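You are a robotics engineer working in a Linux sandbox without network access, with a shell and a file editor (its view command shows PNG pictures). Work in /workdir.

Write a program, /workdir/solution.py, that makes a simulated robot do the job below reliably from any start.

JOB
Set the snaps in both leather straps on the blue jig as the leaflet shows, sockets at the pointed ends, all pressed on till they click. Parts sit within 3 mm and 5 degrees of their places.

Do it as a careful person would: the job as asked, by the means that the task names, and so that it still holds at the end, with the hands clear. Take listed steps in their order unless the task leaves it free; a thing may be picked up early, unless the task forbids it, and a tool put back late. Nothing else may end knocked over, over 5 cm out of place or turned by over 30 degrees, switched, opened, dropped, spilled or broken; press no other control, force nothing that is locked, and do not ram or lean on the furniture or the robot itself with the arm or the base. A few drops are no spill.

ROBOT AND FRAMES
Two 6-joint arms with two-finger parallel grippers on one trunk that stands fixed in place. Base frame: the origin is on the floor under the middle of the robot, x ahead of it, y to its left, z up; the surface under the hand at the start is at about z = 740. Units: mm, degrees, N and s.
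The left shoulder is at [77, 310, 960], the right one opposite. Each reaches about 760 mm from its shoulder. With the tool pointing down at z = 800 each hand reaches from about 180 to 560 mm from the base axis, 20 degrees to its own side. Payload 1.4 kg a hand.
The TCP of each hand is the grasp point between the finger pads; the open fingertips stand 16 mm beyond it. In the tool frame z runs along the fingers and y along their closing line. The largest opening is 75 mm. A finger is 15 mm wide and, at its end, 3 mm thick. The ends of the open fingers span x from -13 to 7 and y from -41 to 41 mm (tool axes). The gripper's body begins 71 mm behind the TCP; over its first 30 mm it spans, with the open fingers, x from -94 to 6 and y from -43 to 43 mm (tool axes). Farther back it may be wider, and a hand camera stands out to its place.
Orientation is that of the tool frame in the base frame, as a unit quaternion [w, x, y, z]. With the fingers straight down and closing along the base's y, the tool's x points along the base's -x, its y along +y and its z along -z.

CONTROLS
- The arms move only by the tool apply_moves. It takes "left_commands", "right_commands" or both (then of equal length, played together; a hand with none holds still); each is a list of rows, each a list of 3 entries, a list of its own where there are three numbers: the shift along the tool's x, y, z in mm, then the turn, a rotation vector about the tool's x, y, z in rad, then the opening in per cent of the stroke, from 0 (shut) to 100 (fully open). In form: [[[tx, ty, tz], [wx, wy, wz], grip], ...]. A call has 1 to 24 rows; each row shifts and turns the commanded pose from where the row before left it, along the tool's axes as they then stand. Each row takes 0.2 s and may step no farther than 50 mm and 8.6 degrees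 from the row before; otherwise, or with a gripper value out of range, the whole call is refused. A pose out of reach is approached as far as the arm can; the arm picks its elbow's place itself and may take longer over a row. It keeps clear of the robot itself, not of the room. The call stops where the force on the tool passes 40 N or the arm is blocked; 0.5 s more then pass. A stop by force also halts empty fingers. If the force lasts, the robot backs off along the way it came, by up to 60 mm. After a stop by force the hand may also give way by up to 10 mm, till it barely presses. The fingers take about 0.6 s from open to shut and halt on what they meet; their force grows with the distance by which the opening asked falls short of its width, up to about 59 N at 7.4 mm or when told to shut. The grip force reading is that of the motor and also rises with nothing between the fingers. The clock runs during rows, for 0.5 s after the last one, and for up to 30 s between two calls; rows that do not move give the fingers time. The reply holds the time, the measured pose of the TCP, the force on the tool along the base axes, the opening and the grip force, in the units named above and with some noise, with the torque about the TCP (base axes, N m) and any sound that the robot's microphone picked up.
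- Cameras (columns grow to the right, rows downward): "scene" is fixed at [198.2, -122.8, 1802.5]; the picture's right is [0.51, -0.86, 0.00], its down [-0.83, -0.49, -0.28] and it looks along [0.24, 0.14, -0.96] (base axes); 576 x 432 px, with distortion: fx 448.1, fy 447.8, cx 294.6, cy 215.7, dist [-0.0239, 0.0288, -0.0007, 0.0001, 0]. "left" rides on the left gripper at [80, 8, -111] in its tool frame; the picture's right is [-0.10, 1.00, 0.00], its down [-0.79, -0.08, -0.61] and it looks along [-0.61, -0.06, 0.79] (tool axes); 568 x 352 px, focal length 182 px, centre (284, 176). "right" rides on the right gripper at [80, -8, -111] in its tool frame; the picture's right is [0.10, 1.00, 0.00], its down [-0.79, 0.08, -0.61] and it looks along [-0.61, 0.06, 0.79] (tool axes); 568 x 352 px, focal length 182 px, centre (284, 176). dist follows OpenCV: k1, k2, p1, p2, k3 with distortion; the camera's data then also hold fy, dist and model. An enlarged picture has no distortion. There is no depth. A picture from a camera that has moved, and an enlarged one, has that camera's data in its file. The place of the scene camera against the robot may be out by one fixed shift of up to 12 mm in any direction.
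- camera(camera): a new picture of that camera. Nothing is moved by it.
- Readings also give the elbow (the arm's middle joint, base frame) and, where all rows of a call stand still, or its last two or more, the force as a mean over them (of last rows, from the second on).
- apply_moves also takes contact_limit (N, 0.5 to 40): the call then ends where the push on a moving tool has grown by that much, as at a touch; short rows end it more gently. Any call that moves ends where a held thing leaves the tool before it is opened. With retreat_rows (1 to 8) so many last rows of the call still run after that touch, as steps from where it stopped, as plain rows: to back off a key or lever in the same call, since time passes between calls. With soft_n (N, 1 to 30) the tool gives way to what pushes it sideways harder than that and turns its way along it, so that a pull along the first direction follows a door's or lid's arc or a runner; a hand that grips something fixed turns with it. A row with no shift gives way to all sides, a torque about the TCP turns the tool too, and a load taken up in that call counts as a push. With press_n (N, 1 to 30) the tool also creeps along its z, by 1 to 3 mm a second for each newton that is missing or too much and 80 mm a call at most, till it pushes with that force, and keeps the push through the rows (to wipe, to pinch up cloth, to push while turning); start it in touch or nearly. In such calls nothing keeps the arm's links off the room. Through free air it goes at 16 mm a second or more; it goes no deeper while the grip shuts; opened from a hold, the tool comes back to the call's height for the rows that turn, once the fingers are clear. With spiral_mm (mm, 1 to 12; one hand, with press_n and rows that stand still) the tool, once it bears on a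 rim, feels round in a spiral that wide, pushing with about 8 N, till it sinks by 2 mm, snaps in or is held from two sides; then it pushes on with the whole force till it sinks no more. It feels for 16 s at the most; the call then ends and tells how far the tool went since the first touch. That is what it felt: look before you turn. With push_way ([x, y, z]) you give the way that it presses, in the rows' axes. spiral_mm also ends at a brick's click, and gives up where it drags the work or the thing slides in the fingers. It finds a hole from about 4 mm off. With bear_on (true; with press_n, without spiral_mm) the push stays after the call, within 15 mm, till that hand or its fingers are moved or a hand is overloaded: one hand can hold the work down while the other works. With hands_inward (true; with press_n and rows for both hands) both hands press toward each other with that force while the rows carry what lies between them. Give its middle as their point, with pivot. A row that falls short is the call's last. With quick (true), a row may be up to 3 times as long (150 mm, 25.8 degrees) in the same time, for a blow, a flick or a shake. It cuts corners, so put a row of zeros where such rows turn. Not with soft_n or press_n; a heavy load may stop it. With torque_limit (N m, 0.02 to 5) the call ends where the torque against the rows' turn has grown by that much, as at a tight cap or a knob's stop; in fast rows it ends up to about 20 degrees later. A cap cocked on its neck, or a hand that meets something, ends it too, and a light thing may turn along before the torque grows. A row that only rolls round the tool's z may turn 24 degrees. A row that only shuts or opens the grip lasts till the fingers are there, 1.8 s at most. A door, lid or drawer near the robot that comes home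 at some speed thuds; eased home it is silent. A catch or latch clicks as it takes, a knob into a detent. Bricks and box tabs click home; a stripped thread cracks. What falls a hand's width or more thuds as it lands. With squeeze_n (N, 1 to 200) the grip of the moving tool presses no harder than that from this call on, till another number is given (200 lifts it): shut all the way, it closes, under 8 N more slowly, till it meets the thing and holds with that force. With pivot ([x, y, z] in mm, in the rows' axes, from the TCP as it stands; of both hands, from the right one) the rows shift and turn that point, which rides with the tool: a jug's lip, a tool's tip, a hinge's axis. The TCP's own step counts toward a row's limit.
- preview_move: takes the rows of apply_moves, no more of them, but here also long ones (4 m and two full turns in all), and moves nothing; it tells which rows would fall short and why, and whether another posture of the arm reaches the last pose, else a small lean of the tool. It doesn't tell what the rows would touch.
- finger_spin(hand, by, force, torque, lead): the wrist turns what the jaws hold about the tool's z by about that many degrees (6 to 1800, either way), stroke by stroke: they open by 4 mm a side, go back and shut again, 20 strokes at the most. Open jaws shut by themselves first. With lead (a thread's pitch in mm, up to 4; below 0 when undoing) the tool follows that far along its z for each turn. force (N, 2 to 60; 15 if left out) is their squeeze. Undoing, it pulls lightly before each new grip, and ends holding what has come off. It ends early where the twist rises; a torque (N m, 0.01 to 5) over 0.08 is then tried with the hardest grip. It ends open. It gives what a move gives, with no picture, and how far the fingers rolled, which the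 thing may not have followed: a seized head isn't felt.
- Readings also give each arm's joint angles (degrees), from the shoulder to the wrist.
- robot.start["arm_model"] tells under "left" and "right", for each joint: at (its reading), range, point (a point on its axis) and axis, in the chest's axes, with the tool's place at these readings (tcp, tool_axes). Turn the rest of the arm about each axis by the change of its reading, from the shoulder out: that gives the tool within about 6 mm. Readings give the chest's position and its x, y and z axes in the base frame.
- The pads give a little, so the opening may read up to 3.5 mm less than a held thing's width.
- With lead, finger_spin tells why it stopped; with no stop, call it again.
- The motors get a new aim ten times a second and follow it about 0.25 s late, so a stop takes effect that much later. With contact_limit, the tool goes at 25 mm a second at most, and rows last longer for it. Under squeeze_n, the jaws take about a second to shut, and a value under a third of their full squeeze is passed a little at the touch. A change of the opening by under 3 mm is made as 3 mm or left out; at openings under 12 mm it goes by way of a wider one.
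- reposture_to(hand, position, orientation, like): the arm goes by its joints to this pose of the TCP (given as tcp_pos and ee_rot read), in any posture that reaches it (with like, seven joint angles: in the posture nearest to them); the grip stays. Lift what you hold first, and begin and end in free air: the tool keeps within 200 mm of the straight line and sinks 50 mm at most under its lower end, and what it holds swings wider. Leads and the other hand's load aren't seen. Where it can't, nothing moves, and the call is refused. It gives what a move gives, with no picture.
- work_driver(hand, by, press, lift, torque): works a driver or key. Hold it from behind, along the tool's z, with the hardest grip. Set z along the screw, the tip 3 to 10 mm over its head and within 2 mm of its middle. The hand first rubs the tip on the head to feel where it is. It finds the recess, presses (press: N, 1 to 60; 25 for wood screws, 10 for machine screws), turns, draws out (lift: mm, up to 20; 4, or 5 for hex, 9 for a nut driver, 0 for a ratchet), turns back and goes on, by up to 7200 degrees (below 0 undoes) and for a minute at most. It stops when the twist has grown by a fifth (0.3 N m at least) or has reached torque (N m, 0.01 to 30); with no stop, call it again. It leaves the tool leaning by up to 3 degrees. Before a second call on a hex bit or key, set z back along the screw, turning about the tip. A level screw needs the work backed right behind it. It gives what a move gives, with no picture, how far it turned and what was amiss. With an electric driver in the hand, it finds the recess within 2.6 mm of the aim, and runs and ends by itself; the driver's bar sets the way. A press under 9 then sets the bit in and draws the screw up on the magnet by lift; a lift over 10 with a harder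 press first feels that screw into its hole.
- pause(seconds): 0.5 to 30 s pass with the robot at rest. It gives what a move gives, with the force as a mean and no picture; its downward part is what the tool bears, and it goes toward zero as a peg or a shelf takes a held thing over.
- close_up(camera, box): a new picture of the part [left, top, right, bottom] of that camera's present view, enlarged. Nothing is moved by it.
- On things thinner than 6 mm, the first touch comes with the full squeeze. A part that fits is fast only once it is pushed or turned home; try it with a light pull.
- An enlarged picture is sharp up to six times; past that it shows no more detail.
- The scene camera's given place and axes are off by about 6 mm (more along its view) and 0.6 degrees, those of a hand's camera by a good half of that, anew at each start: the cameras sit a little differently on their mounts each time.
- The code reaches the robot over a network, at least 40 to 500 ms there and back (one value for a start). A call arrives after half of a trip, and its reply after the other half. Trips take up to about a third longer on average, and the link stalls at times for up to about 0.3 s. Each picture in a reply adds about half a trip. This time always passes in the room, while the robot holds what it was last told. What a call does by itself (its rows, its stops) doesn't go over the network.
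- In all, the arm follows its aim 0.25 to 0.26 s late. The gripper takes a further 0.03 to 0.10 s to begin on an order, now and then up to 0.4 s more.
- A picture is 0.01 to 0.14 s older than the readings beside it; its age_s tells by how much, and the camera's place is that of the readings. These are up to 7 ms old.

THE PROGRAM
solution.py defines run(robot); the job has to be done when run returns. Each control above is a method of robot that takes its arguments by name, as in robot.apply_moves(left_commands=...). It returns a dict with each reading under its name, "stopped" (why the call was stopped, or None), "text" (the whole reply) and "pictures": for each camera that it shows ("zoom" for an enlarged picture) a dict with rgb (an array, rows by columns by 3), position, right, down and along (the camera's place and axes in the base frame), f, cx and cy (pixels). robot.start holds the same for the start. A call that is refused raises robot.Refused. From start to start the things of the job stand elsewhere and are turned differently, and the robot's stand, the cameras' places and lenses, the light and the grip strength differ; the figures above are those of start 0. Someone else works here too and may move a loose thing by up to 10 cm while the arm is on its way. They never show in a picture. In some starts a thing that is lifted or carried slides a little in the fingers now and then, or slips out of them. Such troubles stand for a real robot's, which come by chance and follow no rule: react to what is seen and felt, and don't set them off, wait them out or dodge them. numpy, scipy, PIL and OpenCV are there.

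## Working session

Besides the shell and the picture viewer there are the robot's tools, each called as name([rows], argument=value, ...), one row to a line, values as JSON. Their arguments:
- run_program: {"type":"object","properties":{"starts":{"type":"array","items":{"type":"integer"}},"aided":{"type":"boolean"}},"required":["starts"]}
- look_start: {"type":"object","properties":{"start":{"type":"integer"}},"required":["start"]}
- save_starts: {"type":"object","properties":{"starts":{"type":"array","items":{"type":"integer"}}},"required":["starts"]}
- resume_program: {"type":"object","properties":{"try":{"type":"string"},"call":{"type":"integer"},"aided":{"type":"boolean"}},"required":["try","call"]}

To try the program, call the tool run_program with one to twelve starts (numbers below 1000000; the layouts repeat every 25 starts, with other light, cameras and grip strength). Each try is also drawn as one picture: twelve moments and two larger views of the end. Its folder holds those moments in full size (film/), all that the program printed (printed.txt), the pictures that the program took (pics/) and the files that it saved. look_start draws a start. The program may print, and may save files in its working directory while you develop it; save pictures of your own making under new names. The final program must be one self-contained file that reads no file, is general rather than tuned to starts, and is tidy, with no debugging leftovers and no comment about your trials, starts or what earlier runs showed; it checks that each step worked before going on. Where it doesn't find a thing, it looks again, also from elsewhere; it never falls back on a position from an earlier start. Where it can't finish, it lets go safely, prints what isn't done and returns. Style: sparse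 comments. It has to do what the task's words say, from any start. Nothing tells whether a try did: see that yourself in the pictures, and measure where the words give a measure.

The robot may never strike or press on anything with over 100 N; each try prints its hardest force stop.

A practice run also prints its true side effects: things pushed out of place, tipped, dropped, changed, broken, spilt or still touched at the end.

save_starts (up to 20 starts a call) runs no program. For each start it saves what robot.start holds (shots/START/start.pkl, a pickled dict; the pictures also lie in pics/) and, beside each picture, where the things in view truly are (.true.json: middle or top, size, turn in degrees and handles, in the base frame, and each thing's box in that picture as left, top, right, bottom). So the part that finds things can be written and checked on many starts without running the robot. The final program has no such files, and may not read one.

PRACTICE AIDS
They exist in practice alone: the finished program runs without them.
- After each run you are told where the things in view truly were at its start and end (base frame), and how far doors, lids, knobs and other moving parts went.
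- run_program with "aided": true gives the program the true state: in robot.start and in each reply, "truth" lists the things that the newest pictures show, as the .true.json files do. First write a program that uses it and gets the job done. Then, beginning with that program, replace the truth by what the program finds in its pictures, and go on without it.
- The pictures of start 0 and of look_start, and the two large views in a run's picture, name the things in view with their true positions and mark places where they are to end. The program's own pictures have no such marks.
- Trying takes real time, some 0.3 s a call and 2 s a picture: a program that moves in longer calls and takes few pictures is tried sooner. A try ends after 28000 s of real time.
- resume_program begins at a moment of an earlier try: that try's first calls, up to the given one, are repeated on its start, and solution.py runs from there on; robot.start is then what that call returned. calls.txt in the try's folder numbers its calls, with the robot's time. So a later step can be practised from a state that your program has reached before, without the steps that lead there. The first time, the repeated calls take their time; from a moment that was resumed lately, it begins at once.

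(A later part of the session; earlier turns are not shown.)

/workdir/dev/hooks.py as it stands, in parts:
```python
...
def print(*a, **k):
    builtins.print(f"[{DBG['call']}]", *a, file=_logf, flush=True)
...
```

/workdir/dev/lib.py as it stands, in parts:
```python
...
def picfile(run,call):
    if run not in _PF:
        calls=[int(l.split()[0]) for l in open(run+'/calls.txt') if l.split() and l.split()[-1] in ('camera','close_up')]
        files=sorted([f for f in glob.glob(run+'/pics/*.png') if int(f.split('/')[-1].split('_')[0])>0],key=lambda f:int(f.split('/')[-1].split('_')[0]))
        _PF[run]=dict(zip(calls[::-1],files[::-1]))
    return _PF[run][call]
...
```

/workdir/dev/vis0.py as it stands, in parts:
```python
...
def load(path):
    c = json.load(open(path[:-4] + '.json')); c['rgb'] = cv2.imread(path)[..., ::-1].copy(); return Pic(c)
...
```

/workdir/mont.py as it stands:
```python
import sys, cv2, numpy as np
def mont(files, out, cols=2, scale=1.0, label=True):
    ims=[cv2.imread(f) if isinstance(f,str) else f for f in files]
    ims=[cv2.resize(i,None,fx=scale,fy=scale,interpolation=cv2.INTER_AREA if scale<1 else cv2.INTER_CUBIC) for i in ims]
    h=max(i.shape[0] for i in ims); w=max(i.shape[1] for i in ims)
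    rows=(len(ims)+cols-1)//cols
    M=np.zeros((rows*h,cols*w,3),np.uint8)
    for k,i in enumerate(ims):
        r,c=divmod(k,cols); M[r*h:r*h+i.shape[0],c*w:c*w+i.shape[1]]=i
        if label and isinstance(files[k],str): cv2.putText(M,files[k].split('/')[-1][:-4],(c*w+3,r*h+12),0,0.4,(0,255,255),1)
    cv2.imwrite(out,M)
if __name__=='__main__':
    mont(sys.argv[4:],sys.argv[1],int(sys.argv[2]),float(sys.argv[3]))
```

```bash
cd /workdir && for s in 9 2 0 3 6; do echo "start $s"; grep -E "SEEN.*cap|SETBACK" runs/022_start$s/log.txt | awk '{$1=$1};1' | cut -c1-90 | head -14; done
```

```text
start 9
[85] SEEN brass cap left [ 0.01 -0.77 0.02] lean 15
[129] SEEN brass cap left [-0. -0.06 0.52] lean 21
[163] SEEN brass cap left [ 0.96 -0.21 0.8 ] lean 26
[219] SEEN brass cap left [-0.01 0.06 -0.11] lean 29
[262] SEEN nickel cap right [-1.15 0.6 0.72] lean 31
[298] SEEN nickel cap right [-0.47 -0.14 2.44] lean 26
[310] SEEN nickel cap right [-1.05 0.48 1.26] lean 26
[355] SEEN nickel cap right [-0.1 0.69 0.13] lean 18
[391] SEEN nickel cap right [-1.79 -1.08 0.98] lean 13
[470] SETBACK the brown strap has missed its posts
[518] SETBACK the left hand does not come to rest
[566] SETBACK the left hand does not come to rest
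[603] SETBACK the left hand does not come to rest
[649] SETBACK the brown strap has missed its posts
start 2
[70] SEEN brass cap left [ 0.33 0.07 -0.32] lean 16
[103] SEEN brass cap left [ 0. 0.05 -0.3 ] lean 10
[138] SEEN brass cap left [ 0.02 -0.08 -0.39] lean 8
[168] SEEN brass cap left [-0.01 -0.31 -0.12] lean 8
[213] SEEN nickel cap left [-0.24 0.59 0.43] lean 30
[259] SEEN nickel cap right [ 0.19 -0.06 0.14] lean 29
[298] SEEN nickel cap right [-0.51 -0.12 0.31] lean 16
[342] SEEN nickel cap right [-0.26 0.07 -0.18] lean 10
[552] SETBACK the brass socket has slipped out
start 0
[58] SEEN brass cap left [-1.29 -0.3 0.73] lean 8
[87] SEEN brass cap left [-0.52 0.56 0.45] lean 8
[117] SEEN brass cap left [-0.88 -0.16 2.8 ] lean 14
[141] SEEN brass cap left [-0.63 0.29 0.91] lean 14
[175] SEEN brass cap left [0.23 0.29 1.79] lean 23
[209] SEEN nickel cap right [-0.93 -0.11 1.4 ] lean 16
[242] SEEN nickel cap right [-0.35 -0.54 0.26] lean 12
[291] SEEN nickel cap right [-0.36 -0.29 -0.04] lean 21
[328] SEEN nickel cap right [-0.38 -0.04 0.38] lean 28
[457] SETBACK the black strap has missed its posts
start 3
[61] SEEN brass cap left [-0.53 0.04 0.76] lean 8
[97] SEEN brass cap left [-0.35 0.01 0.7 ] lean 8
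[145] SEEN brass cap left [0.02 0.11 0.35] lean 16
[184] SEEN brass cap left [-0.13 -0.5 2.08] lean 24
[194] SEEN brass cap left [-0.64 -0.15 1.35] lean 24
[244] SEEN nickel cap right [-0.88 0.26 1.11] lean 9
[279] SEEN nickel cap right [-0.72 -0.04 1.96] lean 8
[316] SEEN nickel cap right [-0.53 0.04 0.21] lean 11
[365] SEEN nickel cap right [-1.01 -0.23 0.68] lean 17
[432] SETBACK the brown strap has missed its posts
[447] SETBACK the brown strap has missed its posts
start 6
[56] SEEN brass cap left [-0.01 -0.05 -0.42] lean 11
[87] SEEN brass cap left [-0.42 0.47 -0.01] lean 13
[140] SEEN brass cap left [-0.3 0.61 1.68] lean 27
[179] SEEN brass cap left [-0.35 0.27 2.31] lean 32
[190] SEEN brass cap left [-0.54 0.31 2.87] lean 32
[204] SEEN brass cap left [ 1.61 -0.26 4.54] lean 33
[216] SEEN brass cap left [ 0.51 -0.02 0.08] lean 32
[250] SEEN nickel cap right [-0.94 -0.17 0.62] lean 9
[283] SEEN nickel cap right [-0.41 -0.5 0.26] lean 9
[321] SEEN nickel cap right [ 0.12 -0.63 -0.46] lean 22
[354] SEEN nickel cap right [-0.27 -0.76 1.82] lean 28
[412] SETBACK the brown strap has missed its posts
```

```bash
cd /workdir && cat > /tmp/v.py <<'E'
import sys; sys.path.insert(0,'/workdir/dev')
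from lib import *
r='runs/022_start2'
fs=[picfile(r,c) for c in (483,542,550)]+sorted(glob.glob(r+'/film/*'))[-3:]
print(fs)
ims=[cv2.imread(f) for f in fs]
ims=[cv2.resize(i,(568,int(568*i.shape[0]/i.shape[1])),interpolation=cv2.INTER_AREA) for i in ims]
mont(ims,'tmp/a.png',3,1.0)
E
python3 /tmp/v.py; python3 -c "
import pickle; D=pickle.load(open('/workdir/runs/022_start2/log.pkl','rb'))
for m in D['moves'][-5:]: print(m['call'],m['read'][0],m['w'],m['ok'])"
```

```text
['runs/022_start2/pics/533_zoom.png', 'runs/022_start2/pics/594_zoom.png', 'runs/022_start2/pics/602_zoom.png', 'runs/022_start2/film/09_620s.png', 'runs/022_start2/film/10_691s.png', 'runs/022_start2/film/11_794s.png']
544 [566.6 366.1 772.5] 32.7 True
545 [568.3 366.6 777.4] 32.7 True
546 [568.5 366.4 775.4] 32.7 True
548 [568.5 366.4 775.5] 17.8 True
551 [567.2 365.9 786. ] 17.8 True
```

View /workdir/tmp/a.png

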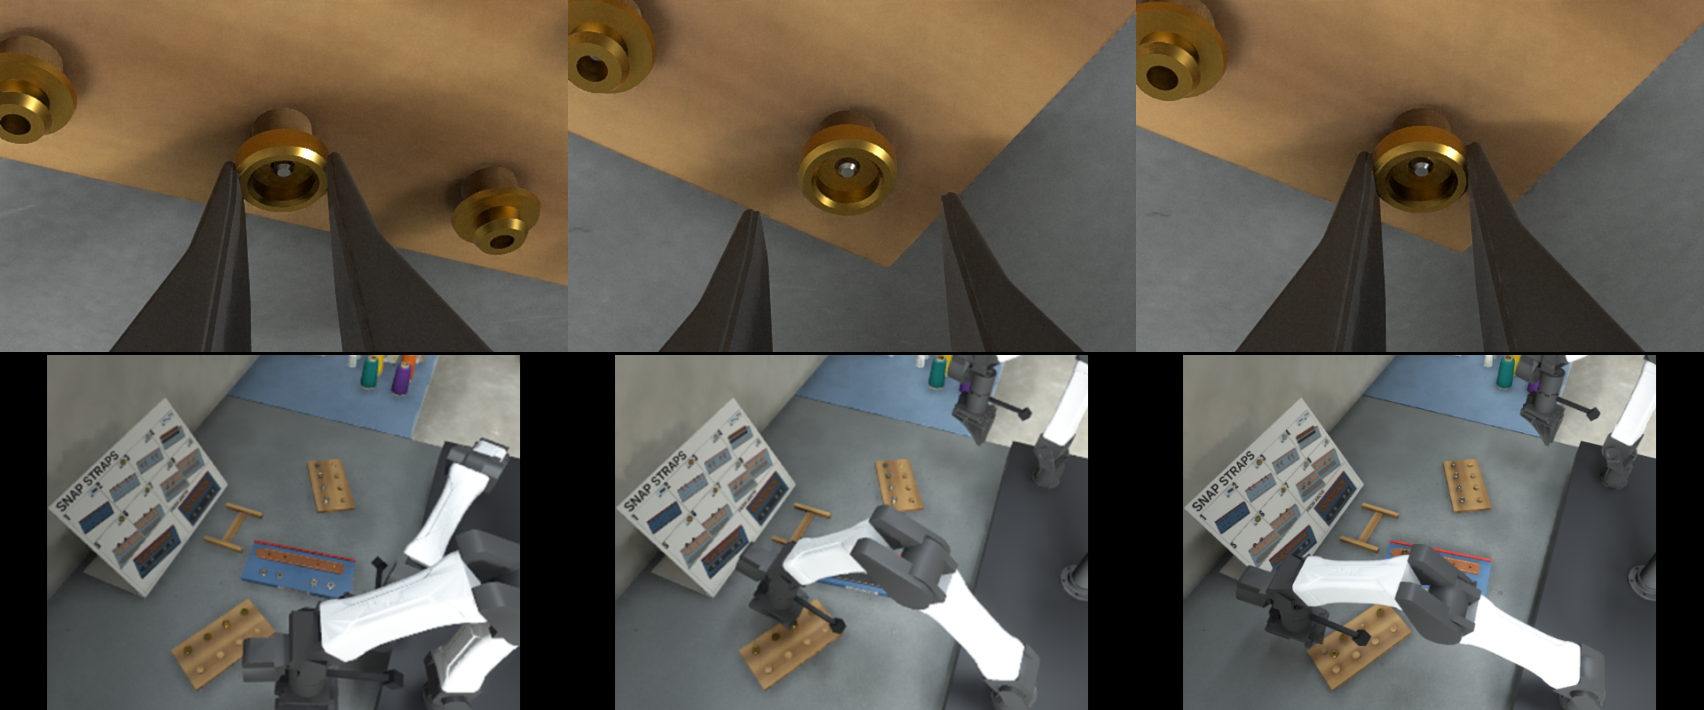

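```bash
cd /workdir && for s in 0 2; do grep -E "pick|shut|\]  held" runs/022_start$s/log.txt | grep -A2 -E "pick.*(socket|stud)" | awk '{$1=$1};1' | paste - - - | cut -c1-170; done; grep -h "heard" runs/022_start*/log.txt | sed 's/.*>>//' | sort | uniq -c; grep -h ">>" runs/022_start*/log.txt | grep -v heard | cut -c1-220 | head -20
```

```text
[474] pick brass socket left 10	[489] shut 17.5	[491] held [ 0.02 -0.39 0. ] [ 1.73 -0.06 18.73] [0.02 0.03 0.07]
[520] pick brass socket left 10	[533] shut 16.6	[535] held [-0.06 -0.26 0. ] [ 2.31 -0.07 18.54] [ 0.57 0.07 -0.02]
[574] pick brass stud left 16	[587] shut 9.8	[589] held [ 1.12 -0.02 -0. ] [ 2.79 -0.04 20.71] [-0.78 0.3 0.28]
[613] pick brass stud left 24	[625] shut 9.4	[627] held [0.06 0.6 0. ] [ 5.44 -0.05 20.28] [ 0.61 -0.06 0.32]
[654] pick nickel socket right 26	[666] shut 16.5	[668] held [-0.29 -0.08 0. ] [ 6.53 0.1 18.21] [ 1.65 -0.07 0.17]
[704] pick nickel socket right 18	[718] shut 16.7	[720] held [0.1 0.39 0. ] [ 3.37 0.09 18.08] [ 0.2 -0.15 -0.8 ]
[743] pick nickel stud right 24	[756] shut 9.3	[758] held [0.59 0.11 0. ] [ 4.33 0. 20.36] [-0.73 0.09 -0.11]
[788] pick nickel stud right 28	[800] shut 9.6	[802] held [-0.61 -0.4 0. ] [ 6.65 -0.03 19.3 ] [ 0.95 -0.29 -0.23]
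[470] pick brass socket left 18	[481] shut 16.7	[483] held [ 0.01 -0.17 0. ] [ 3.94 -0.04 18.82] [ 0.84 -0.02 0.11]
[534] pick brass socket left 12	[548] shut 17.8	[550] held [-0.16 0.19 0. ] [ 2.09 -0.03 17.99] [-0.16 0.17 -0.79]
      9  apply_moves ['heard: snap']
[552]   >> apply_moves ['stopped in row 5 (left hand): the held thing left the tool; the commanded pose is now the measured one']
```

```bash
cd /workdir && sed -n '/==== 8/,$p' runs/022_start9/log.txt | grep -v -e aside -e "^ " -e "reg " | cut -c1-200 | head -75
```

```text
[395] ==== 8 brass brown strap (0, 24, 3.8) 581.8
[395] plan left -45 [ 320.  -105.   743.5] -135.0
[400]    settle 2 1 [-0.83 -1.72  0.37] room 25
[401]    settle 2 0 [-1.08 -0.59  0.8 ] room 25
[404]    settle 2 3 [ 0.34 -0.09  0.23] room 25
[405]    settle 2 0 [-0.21 -0.34  0.75] room 25
[407]    settle 1.5 2 [-0.76  0.31 -0.71] room 25
[408]    settle 1.5 0 [-1.01  1.06 -0.61] room 25
[408] pinch at [-1.02  0.88 -0.6 ] [ 0.45 -0.    0.46]
[411] pinched 2.5
[415]    settle 4 1 [-0.13  2.41 -2.91] room 34
[416] on table [3.61 0.02 0.57]
[420] plan edges left 0 [-21.32   0.    13.54] None
[423]    settle 3 1 [ 0.79 -0.33 -1.59] room 15
[424]    settle 3 0 [-0.83 -0.53 -2.15] room 15
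[425]    settle 1.5 1 [ 0.03  1.42 -0.48] room 15
[426]    settle 1.5 0 [-1.19  1.09 -0.27] room 15
[428] edge at [-0.48 -0.13  0.74] [ 0.24 -0.27  0.11]
[432] edge grip 30.8 True [ 0.14  0.02 -0.07] [ 0.03 -0.03  0.03]
[435]    held True [ 0.05  0.05 -0.04] [ 0.01 -0.05  0.04] off [ 4.91 -6.36 62.39] [-0.21  0.21 -0.66]
[439]    settle 2 4 [-0.47  0.6   0.9 ] room 18
[440]    settle 2 0 [-1.4  -1.4   0.91] room 17
[440]    held True [ 0.01 -0.01 -0.02] [ 0.    0.05 -0.01] off [ 1.44 -1.38 29.  ] [-0.15  0.28 -0.08]
[442]    settle 0.55 2 [-0.49 -0.1  -0.27] room 20
[460]    settle 0.55 17 [-0.1   0.04  0.23] room 20
[461]    settle 0.55 0 [ 0.3  -0.26  0.11] room 20
[461]    held True [ 0.   -0.01 -0.1 ] [0.07 0.14 0.01] off [ 1.17  2.47 15.65] [1.38 0.39 0.01]
[467]    settle 0.55 6 [ 0.15  0.03 -0.07] room 20
[470]    held True [ 0.04  0.03 -0.03] [0.   0.14 0.03] off [ 2.06  0.21 10.27] [0.86 0.08 0.17]
[470] SETBACK the brown strap has missed its posts
[473]    held True [-0.02 -0.01  0.04] [-0.01 -0.07 -0.01] off [ 0.58 -4.02 47.23] [-0.59  0.58  0.12]
[475]    settle 2 2 [-0.06 -0.37 -0.65] room 17
[476]    settle 2 0 [-0.32 -1.85 -0.2 ] room 17
[476]    held True [-0.01 -0.    0.02] [-0.05  0.02 -0.  ] off [ 1.85 -0.28 27.92] [0.24 0.04 0.09]
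[481]    settle 0.55 5 [-0.47  0.18  0.06] room 20
[484]    settle 0.55 2 [-0.34  0.52 -1.51] room 20
[494]    settle 0.55 9 [-0.4   0.17 -1.5 ] room 20
[503]    settle 0.55 8 [-0.19  0.19 -0.27] room 20
[512]    settle 0.55 8 [ 0.16 -0.36 -0.64] room 20
[516]    settle 0.55 3 [ 0.05 -0.3  -0.6 ] room 20
[518]    settle 0.55 1 [ 0.01  0.36 -0.54] room 20
[518] SETBACK the left hand does not come to rest
[521]    held True [ 0.01  0.01 -0.06] [-0.05  0.08  0.03] off [ 0.78 -3.96 41.85] [-1.08  0.61  0.08]
[523]    settle 2 2 [-0.01  0.62 -1.11] room 17
[524]    settle 2 0 [-0.51 -0.82 -0.87] room 17
[524]    held True [0.02 0.   0.01] [-0.07  0.01  0.  ] off [ 0.86 -0.49 27.24] [-0.08  0.31 -0.03]
[527]    settle 0.55 3 [ 0.33 -0.33 -0.13] room 20
[529]    settle 0.55 1 [ 0.58 -0.11  0.87] room 20
[535]    settle 0.55 5 [ 0.12 -0.31 -0.69] room 20
[545]    settle 0.55 9 [0.42 0.08 1.06] room 20
[548]    settle 0.55 2 [-0.7   0.36 -1.65] room 20
[560]    settle 0.55 11 [-0.07  0.03  0.01] room 19
[566]    settle 0.55 5 [-0.11  0.53 -0.36] room 19
[566] SETBACK the left hand does not come to rest
[569]    held True [ 0.01 -0.   -0.07] [-0.03  0.09  0.02] off [ 1.05 -3.45 44.88] [-0.98  0.19  0.03]
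[571]    settle 2 2 [-0.16 -0.17  0.17] room 17
[572]    settle 2 0 [-0.04 -0.93  0.57] room 18
[572]    held True [-0.01  0.02 -0.02] [-0.01  0.03  0.02] off [ 0.92 -0.   28.65] [-0.03  0.13  0.16]
[574]    settle 0.55 2 [-0.68  0.12 -0.71] room 20
[582]    settle 0.55 7 [ 0.46 -0.36  1.7 ] room 20
[590]    settle 0.55 7 [ 0.23 -0.21  1.21] room 20
[592]    settle 0.55 1 [ 0.52 -0.17 -0.08] room 20
[594]    settle 0.55 1 [0.08 0.25 0.28] room 19
[599]    settle 0.55 4 [-0.23 -0.28  0.13] room 19
[603]    settle 0.55 3 [-0.02  0.44 -0.05] room 20
[603] SETBACK the left hand does not come to rest
[606]    held True [-0.04 -0.01 -0.04] [-0.04  0.07 -0.  ] off [ 0.41 -1.62 50.99] [-0.34  0.19  0.19]
[608]    settle 2 2 [-0.87  0.11 -0.26] room 17
[609]    settle 2 0 [-1.71 -1.71 -0.02] room 17
[609]    held True [ 0.03  0.   -0.01] [0.   0.01 0.01] off [ 1.77 -1.67 28.07] [-0.01  0.34 -0.07]
[626]    settle 0.55 17 [-0.27 -0.01  0.62] room 20
[629]    settle 0.55 2 [-0.58 -0.05  0.32] room 20
[636]    settle 0.55 6 [-0.51  0.04 -1.35] room 20
[637]    settle 0.55 0 [-0.51 -0.58 -1.05] room 20
[637]    held True [ 0.02  0.02 -0.02] [-0.02  0.07  0.02] off [ 1.53  1.7  14.57] [ 0.8  -0.02  0.03]
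```

```bash
cd /workdir && for s in 9 2 0 3 6; do echo "start $s"; sed -n '/==== 8/,/==== 10/p' runs/022_start$s/log.txt | grep -E "plan|held True|held False|LIES|SETBACK|edge at" | awk '/held/{ if ($0 ~ / (1[0-9]|[0-9]|-[0-9])\.[0-9]+ *\] \[[^]]*\]$/) {sub(/held True .* off/,"off"); print}; next} {print}' | awk '{$1=$1};1' | cut -c1-120 | head -22; done
```

```text
start 9
[395] plan left -45 [ 320. -105. 743.5] -135.0
[420] plan edges left 0 [-21.32 0. 13.54] None
[428] edge at [-0.48 -0.13 0.74] [ 0.24 -0.27 0.11]
[461] off [ 1.17 2.47 15.65] [1.38 0.39 0.01]
[470] off [ 2.06 0.21 10.27] [0.86 0.08 0.17]
[470] SETBACK the brown strap has missed its posts
[518] SETBACK the left hand does not come to rest
[566] SETBACK the left hand does not come to rest
[603] SETBACK the left hand does not come to rest
[637] off [ 1.53 1.7 14.57] [ 0.8 -0.02 0.03]
[649] off [ 2.17 1.4 10.43] [0.44 0.13 0.11]
[649] SETBACK the brown strap has missed its posts
[698] SETBACK the left hand does not come to rest
[724] off [ 1.6 2.52 16.14] [0.19 0.2 0.15]
[732] off [ 2.85 1.42 10.71] [-0.6 0.2 0.08]
[732] SETBACK the brown strap has missed its posts
[788] SETBACK the left hand does not come to rest
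[822] SETBACK the left hand does not come to rest
start 2
[346] plan left -45 [ 360. -105. 743.5] -149.99999999999997
[376] plan edges left 0 [11.87 0. 13.3 ] None
[388] edge at [ 0.44 -2.06 1.31] [-0.51 -0.51 -0.04]
[399] off [-1.93 1.98 15.88] [0.73 0.43 0.01]
[402] off [ 0.62 -0.3 0.36] [ 0.02 -0.39 -0.09]
[407] LIES [ 0.92 -0.36 -0.22] [-0. -0. -0.32]
[407] plan right -45 [360. 280. 743.5] -90.00000000000001
[435] plan edges left 0 [11.87 0. 13.3 ] None
[444] edge at [ 1.74 -0.3 1.24] [-0.09 0.05 0.11]
[462] off [-2.72 1.99 15.26] [ 0.14 0.48 -0.03]
[465] off [ 0.28 -0.44 0.82] [-0.53 -0.19 -0.07]
[470] LIES [ 0.37 0.37 -0.01] [ 0. -0. -0.23]
start 0
[332] plan right -45 [360. 210. 743.5] -75.00000000000003
[355] plan edges left 0 [-16.87 0. 13.3 ] None
[364] edge at [ 0.07 -0.17 0.8 ] [ 0.04 0.12 -0.22]
[389] off [ 0.81 -0.68 2.86] [-0.05 -0.16 -0.18]
[394] LIES [ 1.84 -0.62 -0.06] [ 0. 0. -0.16]
[394] plan right -40 [ 340. -105. 743.5] -14.999999999999996
[415] plan edges left 0 [-16.87 0. 13.3 ] None
[428] edge at [-0.25 -0.84 0.68] [-0.16 0.11 -0.13]
[454] off [ 1.48 -1.31 13.92] [ 0.43 -0.26 0. ]
[457] off [ 0.96 -1.66 9.24] [ 0.3 -1.67 -0.03]
[457] SETBACK the black strap has missed its posts
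[466] off [ 2.25 -1.62 14.88] [-0.15 -0.34 -0.02]
[469] off [ 1.98 -1.72 7.13] [ 0.05 -0.09 -0.07]
[474] LIES [ 0.76 -0.56 -0.14] [ 0. 0. -0.03]
start 3
[369] plan right -45 [340. 245. 743.5] -75.00000000000003
[393] plan edges left 0 [-16.87 0. 13.3 ] None
[404] edge at [-1.09 0.12 0.7 ] [0.02 0.45 0.01]
[429] off [ 3.02 -0.7 16.23] [ 0.17 -0.68 -0.04]
[432] off [ 1.62 -0.31 10.49] [ 0.27 0.15 -0.02]
[432] SETBACK the brown strap has missed its posts
[444] off [ 3.02 -1.05 15.62] [-0.82 -0.98 -0.09]
[447] off [ 1.59 -1.32 10.65] [-0.79 -0.43 -0.21]
[447] SETBACK the brown strap has missed its posts
[465] off [ 2.19 -1.15 15.13] [-0.42 -0.21 -0.15]
[468] off [ 0.32 -0.63 1.17] [-0.1 0.19 -0.09]
[473] LIES [ 2.26 -0.78 -0.01] [-0. 0. -0.23]
[473] plan right -45 [340. 245. 743.5] -75.00000000000003
[499] plan edges left 0 [-16.87 0. 13.3 ] None
[509] edge at [ 0.12 -0.83 0.78] [-0.22 0.34 0.02]
[530] off [ 2.94 -0.92 17.11] [ 0.2 -0.81 -0.02]
[533] off [ 0.58 -0.04 4.21] [ 0.38 -0.44 -0.01]
[538] LIES [ 2.64 -0.09 -0.01] [ 0. 0. -0.]
start 6
[358] plan right -45 [380. 175. 743.5] -59.99999999999999
[381] plan edges left 0 [-18.35 0. 13.51] None
[391] edge at [ 0.38 -0.5 1.06] [-0.34 -0.38 0.04]
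[409] off [ 2.15 -1.43 15.14] [-0.12 -0.71 0.02]
[412] off [ 2. -1.43 8.13] [-0.25 -1.78 -0.02]
[412] SETBACK the brown strap has missed its posts
[430] off [ 2.93 -1.32 16.96] [-0.52 -0.67 -0.02]
[433] off [-0.5 1.17 0.77] [0.16 0.17 0.01]
[438] LIES [ 0.54 1.02 -0.08] [ 0. 0. -0.2]
[438] plan right -40 [ 320. -245. 743.5] -45.000000000000014
[463] plan edges right 0 [-16.87 0. 13.3 ] None
[473] edge at [ 1.23 -0.61 1.59] [-0.2 -0.3 -0.19]
[491] off [ 1.75 0.72 15.15] [ 0.54 -0.64 -0.12]
[494] off [-0.04 -0.98 1.44] [ 0.23 -0.16 -0.14]
[499] LIES [ 0.01 -3.44 0.02] [ 0. 0. -0.49]
```

```bash
cd /workdir && ls && wc -l src/*.py dev/*.py && cat mk.sh && cat src/a_geometry.py src/b_vision.py
```

```text
__pycache__
dev
mk.sh
mont.py
pics
runs
shots
solution.py
src
start0
tmp
   174 src/a_geometry.py
   219 src/b_vision.py
   134 src/c_things.py
    86 src/d_belief.py
   208 src/e_arm.py
   148 src/f_scene.py
   123 src/g_job.py
   195 src/h_parts.py
   195 src/i_straps.py
    18 src/j_run.py
    35 dev/arm0.py
    41 dev/arm1.py
    96 dev/hooks.py
    25 dev/id.py
    35 dev/id2.py
    43 dev/id3.py
    42 dev/kin.py
    43 dev/lib.py
     4 dev/quiet.py
    16 dev/t.py
    26 dev/t2.py
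    17 dev/t3.py
    81 dev/vis0.py
  2004 total
#!/bin/sh
cd /workdir; cat src/*.py dev/hooks.py ${1:-dev/t.py} > solution.py; python3 -m py_compile solution.py && python3 -m pyflakes solution.py 2>/dev/null | head
"""Sets the snaps in two leather straps on the blue jig, guided by the hand cameras."""
import re
from collections import namedtuple
from itertools import islice, product

import cv2
import numpy as np
from numpy.linalg import norm
from scipy.linalg import block_diag
from scipy.optimize import least_squares
from scipy.spatial.transform import Rotation

UP = np.array([0., 0., 1.])


class Trouble(Exception):
    """The job cannot go on."""


class Setback(Trouble):
    """A step has not worked and may be tried again."""


# ---------------------------------------------------------------- geometry

def vec(*v):
    return np.array(v, float)


def unit(v):
    return np.asarray(v, float) / (norm(v, axis=-1, keepdims=True) + 1e-12)


def spin(w):
    return cv2.Rodrigues(np.asarray(w, float))[0]


def unspin(R):
    return Rotation.from_matrix(R).as_rotvec()


def about(axis, deg):
    c, s = np.cos(np.radians(deg)), np.sin(np.radians(deg))
    i, j = (axis + 1) % 3, (axis + 2) % 3
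    R = np.eye(3)
    R[i, i], R[i, j], R[j, i], R[j, j] = c, -s, s, c
    return R


def wrap(deg):
    return (deg + 180) % 360 - 180


def bearing(v):
    return np.degrees(np.arctan2(v[1], v[0]))


def heading(deg):
    return about(2, deg)[:, 0]


def cross_matrix(v):
    return np.array([[0, -v[2], v[1]], [v[2], 0, -v[0]], [-v[1], v[0], 0]])


def carried(lever):
    """Turns a twist about one point into the twist about a point that lies lever away."""
    return np.block([[np.eye(3), -cross_matrix(lever)], [np.zeros((3, 3)), np.eye(3)]])


def attitude(toward, lean, cant=0.):
    """Fingers down, leaning toward a bearing; cant tips their closing line."""
    return about(2, toward) @ about(0, cant) @ about(1, -lean) @ np.diag([-1., 1., -1.])


class Pose:
    def __init__(self, p=(0, 0, 0), R=np.eye(3)):
        self.p, self.R = np.array(p, float), R

    def __call__(self, X):
        return np.asarray(X, float) @ self.R.T + self.p

    def __mul__(self, other):
        return Pose(self(other.p), self.R @ other.R)

    def __add__(self, shift):
        return Pose(self.p + shift, self.R)

    @property
    def inv(self):
        return Pose(-self.p @ self.R, self.R.T)

    @property
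    def yaw(self):
        return bearing(self.R[:, 0])

    def nudged(self, twist):
        return Pose(self.p + twist[:3], spin(twist[3:]) @ self.R)

    def twist_to(self, other):
        return np.r_[other.p - self.p, unspin(other.R @ self.R.T)]


def flat(p, yaw):
    return Pose(p, about(2, yaw))


class Linkage:
    """One arm's kinematics. Joints: yaw, shoulder, elbow, pitch, swing, roll, in degrees."""
    SKEW = 13.8
    MOTORS = [0, 1, 3, 4, 5, 6]
    # The front upper edge (x, z) of the robot's body, and balls on the hand that the robot keeps clear of it.
    BODY = vec(143, 857)
    BALLS = vec([0, 0, 16, 40], [0, 0, -30, 52], [-44, 45, -80, 48], [-44, -45, -80, 48], [-94, 0, -75, 60], [100, 0, -115, 18], [-44, 0, -166, 46])

    def __init__(self, model, chest):
        point, axis = np.array(model['point']) + chest, np.array(model['axis'])
        self.base = vec(*point[0][:2], point[1][2])
        self.offset = norm((point[1] - point[0])[:2])
        wrist = point[5] + axis[5] * ((point[6] - point[5]) @ axis[5])
        self.upper, self.fore = norm(point[3] - point[1]), norm(point[4] - point[3])
        self.link = norm(wrist - point[4])
        self.wrist = np.array(model['tool_axes']) @ (wrist - model['tcp'] - chest)
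        q = self.joints(Pose(model['tcp'] + chest, np.transpose(model['tool_axes'])))
        self.signs = np.sign([a @ b for a, (_, b) in zip(axis[self.MOTORS], self.chain(q)[1])])
        self.zero = q - self.signs * np.array(model['at'])[self.MOTORS]

    def angles(self, readings):
        return self.zero + self.signs * np.array(readings)[self.MOTORS]

    def chain(self, q):
        R, p, joints = about(2, q[0]), self.base, [(self.base, UP)]
        p = p + R[:, 0] * self.offset
        for angle, length in zip(q[1:4], (self.upper, self.fore, self.link)):
            joints.append((p, R[:, 1]))
            R = R @ about(1, angle)
            p = p + R[:, 2] * length
        joints.append((p, -R[:, 0]))
        R = R @ about(0, -q[4])
        joints.append((p, R[:, 2]))
        R = R @ about(2, q[5])
        return Pose(p - R @ self.wrist, R), joints

    def pose(self, q):
        return self.chain(q)[0]

    def jacobian(self, q):
        tool, joints = self.chain(q)
        return np.array([np.r_[cross_matrix(a) @ (tool.p - p), a] for p, a in joints]).T

    def solve(self, tool):
        """The joints for a pose, and how much farther the arm could stretch."""
        w = tool(self.wrist) - self.base
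        out = unit([w[0], w[1], 0])
        side, z = vec(-out[1], out[0], 0), tool.R[:, 2]
        d = unit(z - side * (z @ side))
        k = w - d * self.link - out * self.offset
        r, h = k @ out, k[2]
        span = np.hypot(r, h)
        bend = np.arccos(np.clip((span ** 2 - self.upper ** 2 - self.fore ** 2) / (2 * self.upper * self.fore), -1, 1))
        shoulder = np.arctan2(r, h) - np.arctan2(self.fore * np.sin(bend), self.upper + self.fore * np.cos(bend))
        pitch = np.arctan2(d @ out, d[2]) % (2 * np.pi) - shoulder - bend
        x = cross_matrix(side) @ d
        roll = np.arctan2(tool.R[:, 0] @ cross_matrix(z) @ x, tool.R[:, 0] @ x)
        return np.degrees([np.arctan2(w[1], w[0]), shoulder, bend, pitch, np.arcsin(z @ side), roll]), self.upper + self.fore - 2.5 - span

    def joints(self, tool):
        return self.solve(tool)[0]

    def room(self, tool):
        """Least distance from a limit, in mm or in degrees; negative when out of reach."""
        q, stretch = self.solve(tool)
        gap = norm(np.maximum(tool(self.BALLS[:, :3])[:, ::2] - self.BODY, 0), axis=1) - self.BALLS[:, 3]
        return min(stretch, gap.min() - 8, 155 - q[2], 85 - abs(q[3] - self.SKEW), 85 - abs(q[4]), 116 - abs(q[5]))


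# ---------------------------------------------------------------- pictures

class Picture:
    def __init__(self, shot, pose, screens):
        self.rgb = cv2.GaussianBlur(shot['rgb'].astype(np.float32), (0, 0), .7)
        self.f, self.centre, self.pose = shot['f'], vec(shot['cx'], shot['cy']) - .5, pose
        self.free = np.zeros(self.rgb.shape[:2], np.uint8)
        self.free[3:-3, 3:-3] = 1
        self.free = self.without(screens)

    def pixel(self, X):
        d = self.pose.inv(X)
        return self.centre + self.f * d[..., :2] / np.maximum(d[..., 2:], 5.)

    def ray(self, uv):
        return self.pose.R @ vec(*(uv - self.centre) / self.f, 1)

    def scale(self, X):
        return self.f / max(self.pose.inv(X)[2], 5.)

    def without(self, screens):
        """Mask of what is left in view behind convex bodies, each given by its corners."""
        free = self.free.copy()
        for corners in screens:
            depth = self.pose.inv(corners)[:, 2] - 10
            ahead = depth > 0
            cuts = [a + (b - a) * s / (s - t) for a, s in zip(corners[ahead], depth[ahead]) for b, t in zip(corners[~ahead], depth[~ahead])]
            if ahead.any():
                outline = cv2.convexHull(np.round(self.pixel(np.vstack([corners[ahead], *cuts]))).astype(np.int32))
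                cv2.fillConvexPoly(free, outline, 0)
                cv2.polylines(free, [outline], True, 0, 3)
        return free

    def project(self, pose, edges):
        """Visible side of a thing's edges: points, pixels, outward directions in the picture, looks."""
        edges = edges[edges[:, 13] * np.sum(edges[:, 6:9] * unit(pose.inv(self.pose.p) - edges[:, :3]), 1) >= edges[:, 14]]
        X = pose(edges[:, :3])
        uv = self.pixel(X)
        along, out = (self.pixel(X + .2 * edges[:, i:i + 3] @ pose.R.T) - uv for i in (3, 6))
        across = unit(along[:, ::-1] * [-1, 1])
        return X, uv, across * np.sign(np.sum(across * out, 1))[:, None], edges[:, 9:13]


def sample(image, uv, how=cv2.INTER_LINEAR):
    grid = uv.reshape(len(uv), -1, 2).astype(np.float32)
    return cv2.remap(image, grid, None, how).reshape(uv.shape[:-1] + image.shape[2:])


def edge_rows(X, along, out, step=(0, 0, 0), thread=False, side=0, margin=0.):
    """Points of an edge or a thread with direction, outward normal and colour step; side says which way they must face."""
    return np.column_stack([np.broadcast_to(c, (len(X), n)) for c, n in
                            ((X, 3), (along, 3), (out, 3), (step, 3), (thread, 1), (side, 1), (margin, 1))])


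def circle(centre, radius, count=32, **options):
    out = np.array([heading(a) for a in (np.arange(count) + .5) * 360 / count])
    return edge_rows(centre + radius * out, np.cross(UP, out), out, **options)


def segment(a, b, **options):
    count = int(norm(b - a) / 4) + 1
    X = a + np.outer((np.arange(count) + .5) / count, b - a)
    return edge_rows(X, unit(b - a), np.cross(unit(b - a), UP), **options)


def polygon(outline, z, **options):
    return np.vstack([segment(vec(*a, z), vec(*b, z), **options) for a, b in zip(outline, np.roll(outline, -1, 0))])


def rectangle(x0, x1, y0, y1):
    return np.array([[x0, y0], [x1, y0], [x1, y1], [x0, y1]], float)


def solid(outline, low, high):
    return np.array([[*p, z] for p in outline for z in (low, high)])


def peaks(profile):
    """For the inner samples of each row: whether it is a peak, and where between the samples that lies."""
    before, here, after = profile[:, :-2], profile[:, 1:-1], profile[:, 2:]
    return (here >= after) & (here > before), np.clip((before - after) / (2 * (before - 2 * here + after) - 1e-9), -1, 1)


def nearest_edges(picture, uv, across, looks, reach):
    """How far across each expected edge the picture shows one, and how clearly: told by colour, placed by brightness."""
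    k = np.arange(-reach - 2.5, reach + 2.6, .5)
    line = uv[:, None] + k[:, None] * across[:, None]
    colour = sum(sample(picture.rgb, line + j * across[:, None, ::-1] * [-1, 1]) for j in (-1, 0, 1)) / 3
    level, step, thread = np.log(colour + 25), looks[:, :3], looks[:, 3:] > 0
    change = np.where(thread[..., None], level[:, 3:-3] - (level[:, :-6] + level[:, 6:]) / 2, level[:, 4:-2] - level[:, 2:-4])
    slope = np.where(step.any(1)[:, None], np.einsum('ijk,ik->ij', change, step), norm(change, axis=2) / 1.7)
    rows, k, strength = np.arange(len(uv)), k[4:-4], slope[:, 1:-1]
    merit = peaks(slope)[0] * (np.minimum(strength, .07) + .1 * strength) * np.exp(-.5 * (k / reach) ** 2)
    best = merit.argmax(1)
    clear = np.clip(strength[rows, best] / .045, 0, 1) * (merit[rows, best] > 0)
    rise = colour[:, 4:-2] ** 1.5 - colour[:, 2:-4] ** 1.5
    sharp = np.where(thread, slope, np.hypot(rise @ [.45, .9, .15], rise[..., 0] - rise[..., 2]))
    peak, finer = peaks(sharp)
    near = peak * sharp[:, 1:-1] * np.maximum(1 - ((k - k[best, None]) / 2) ** 2, 0)
    best = near.argmax(1)
    return k[best] + .5 * finer[rows, best], clear * (near[rows, best] > 0)


# Share is the part of the edges that agree among those that fix the least certain direction; bulk is that among all.
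Fit = namedtuple('Fit', 'pose doubt share bulk')


def fit_edges(picture, edges, expected, doubt, screens=(), start=None, slack=0.):
    """The pose that lays a thing's edges on the picture's."""
    free, prior, pose = picture.without(screens), np.linalg.inv(doubt), start or expected
    grain = max(1., (picture.f / 180) ** .5)
    reach = None
    for _ in range(12):
        X, uv, across, looks = picture.project(pose, edges)
        local = picture.pose.inv(X)
        keep = (sample(free, uv, cv2.INTER_NEAREST) > 0) & (local[:, 2] > 40)
        if keep.sum() < 15:
            return Fit(expected, doubt, 0., 0.)
        X, uv, across, looks, local = X[keep], uv[keep], across[keep], looks[keep], local[keep]
        m = np.c_[across, -np.sum(across * local[:, :2], 1) / local[:, 2]] * picture.f / local[:, 2:] @ picture.pose.R.T
        J = np.c_[m, np.cross(X - pose.p, m)]
        if reach is None:
            spread = slack * picture.scale(pose.p) or 2.5 * np.sqrt(np.sum(J @ doubt * J, 1).mean())
            reach = np.clip(spread, 3 * grain, 12 * grain)
        gap, clear = nearest_edges(picture, uv, across, looks, reach)
        back, shift, weight = pose.twist_to(expected), np.zeros(6), 4 / grain ** 2 / (1 + len(X) / 60)
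        for width in (reach, reach / 2, reach / 4):
            w = weight * clear / (1 + ((gap - J @ shift) / width) ** 2)
            known = J.T * w @ J + prior
            shift = np.linalg.solve(known, J.T @ (w * gap) + prior @ back)
        pose, moved = pose.nudged(shift), abs(J @ shift).mean()
        if reach <= 2 * grain and moved < .1:
            break
        reach = max(2 * grain, reach * (.85 if moved > reach / 6 else .55))
    agree = (abs(gap - J @ shift) < .8 * grain) & (clear > .4)
    ways = unit(np.c_[J[:, :2], (J[:, 5] - np.cross(X.mean(0) - pose.p, m)[:, 2]) / 60])
    share = np.linalg.eigvals(np.linalg.solve(ways.T @ ways + np.eye(3), ways[agree].T @ ways[agree] + np.eye(3) / 2)).real.min()
    return Fit(pose, np.linalg.inv(known), share, agree.mean())


def match_shape(picture, edges, pose, reach, screens=()):
    """Where in the picture, within reach mm, a small thing's edges fit best, and how well."""
    _, uv, across, _ = picture.project(pose, edges)
    free = picture.without(screens)
    keep = sample(free, uv, cv2.INTER_NEAREST) > 0
    if keep.sum() < 25:
        return None, 0.
    uv, across = uv[keep], across[keep]
    span = int(reach * picture.scale(pose.p)) + 2
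    low = np.floor(uv.min(0)).astype(int) - 2
    size = np.ceil(uv.max(0)).astype(int) + 3 - low
    window = np.stack(np.meshgrid(*(np.arange(a - span, a + n + span) for a, n in zip(low, size))), -1)
    rgb = sample(picture.rgb, window)
    gv, gu = np.gradient(np.log(rgb + 25), axis=(0, 1))
    power = np.sum(gu ** 2 + gv ** 2, 2)
    seen = sample(free, window, cv2.INTER_NEAREST) / (cv2.dilate(power, np.ones((3, 3))) + .003)
    slant = np.dstack([np.sum(gu ** 2 - gv ** 2, 2) * seen, np.sum(2 * gu * gv, 2) * seen]).astype(np.float32)
    pattern, corner = np.zeros((size[1], size[0], 2), np.float32), np.floor(uv).astype(int)
    for d in ((0, 0), (0, 1), (1, 0), (1, 1)):
        share = np.prod(1 - abs(corner + d - uv), 1)[:, None]
        np.add.at(pattern, tuple((corner + d - low).T[::-1]),
                  share * np.c_[across[:, 0] ** 2 - across[:, 1] ** 2, 2 * across.prod(1)])
    score = cv2.matchTemplate(slant, pattern, cv2.TM_CCORR) / len(uv)
    score = cv2.GaussianBlur(score, (0, 0), .6)
    v, u = np.add(np.unravel_index(score[1:-1, 1:-1].argmax(), np.subtract(score.shape, 2)), 1)
    finer = [np.clip((a - c) / (2 * (a - 2 * b + c) - 1e-9), -1, 1) for a, b, c in (score[v, u - 1:u + 2], score[v - 1:v + 2, u])]
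    return picture.pixel(pose.p) + [u - span, v - span] + finer, score[v, u]


def colour_classes(rgb, seen):
    """Masks of the job's colours in a view from above, with the table taken as grey."""
    level = np.log(rgb + 8)
    tint = level[..., ::2] - level[..., 1:2]
    dull = seen & (norm(tint, axis=2) < .17)
    r, b = np.moveaxis(tint - (np.median(tint[dull], 0) if dull.any() else 0), 2, 0)
    light = np.where(seen, level.mean(2), 0)
    neutral, tan = np.hypot(r, b) < .16, r > .13 - .56 * b
    dark = cv2.morphologyEx(light, cv2.MORPH_CLOSE, np.ones((17, 17))) - light > .33
    classes = dict(blue=(b - r > .37) & (b > .13), red=(r > .2) & (b > -.13), wood=(b < -.22) & ~tan,
                   brown=tan & (b < -.15) & (r > .25), black=neutral & dark, table=neutral & ~dark)
    return {name: (mask & seen).astype(np.float32) for name, mask in classes.items()}


def sweep(picture, shape, level, around, radius, screens=()):
    """Places of a flat thing's colours within radius of a point, best first."""
    cell, half = 3, 52
    ticks = np.arange(-radius // cell - half, radius // cell + half + 1) * cell
    grid = np.dstack([*np.meshgrid(around[0] + ticks, around[1] + ticks), np.full((len(ticks),) * 2, level)])
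    uv = picture.pixel(grid)
    seen = (sample(picture.without(screens), uv, cv2.INTER_NEAREST) > 0) & (picture.pose.inv(grid)[..., 2] > 40)
    classes = colour_classes(sample(picture.rgb, uv), seen)
    scores, yaws = [], range(0, 360, 6)
    for yaw in yaws:
        score = 0
        for name, outline, inside, beside in shape.paint:
            body = np.zeros((2 * half + 1,) * 2, np.float32)
            cv2.fillPoly(body, [np.round(outline @ about(2, yaw)[:2, :2].T / cell + half).astype(np.int32)], 1)
            pattern = inside * body + beside * (cv2.dilate(body, np.ones((9, 9))) - body)
            score = score + cv2.matchTemplate(classes[name], pattern, cv2.TM_CCORR)
        scores.append(score * cell ** 2 / cv2.contourArea(shape.outline.astype(np.float32)))
    places = grid[half:-half, half:-half]
    best, turn = np.max(scores, 0) * (places[..., 0] < shape.farthest), np.argmax(scores, 0)
    while best.max() > .2:
        at = np.unravel_index(best.argmax(), best.shape)
        yield flat(places[at], yaws[turn[at]])
        best[norm(places - places[at], axis=2) < 110] = 0


def dark_tip(picture, X):
    """Middle of the topmost 7 square mm of the dark finger that ends near X."""
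    scale = picture.scale(X)
    low = np.maximum(picture.pixel(X) - 10 * scale, 0).astype(int)
    patch = picture.rgb[low[1]:low[1] + int(24 * scale), low[0]:low[0] + int(20 * scale)].mean(2).astype(np.uint8)
    dark = cv2.threshold(patch, 0, 1, cv2.THRESH_BINARY_INV | cv2.THRESH_OTSU)[1]
    labels = cv2.connectedComponents(dark)[1]
    v, u = np.nonzero(labels == np.bincount(labels.ravel(), dark.ravel()).argmax())
    return low + np.c_[u, v][:int(7 * scale ** 2)].mean(0)
```

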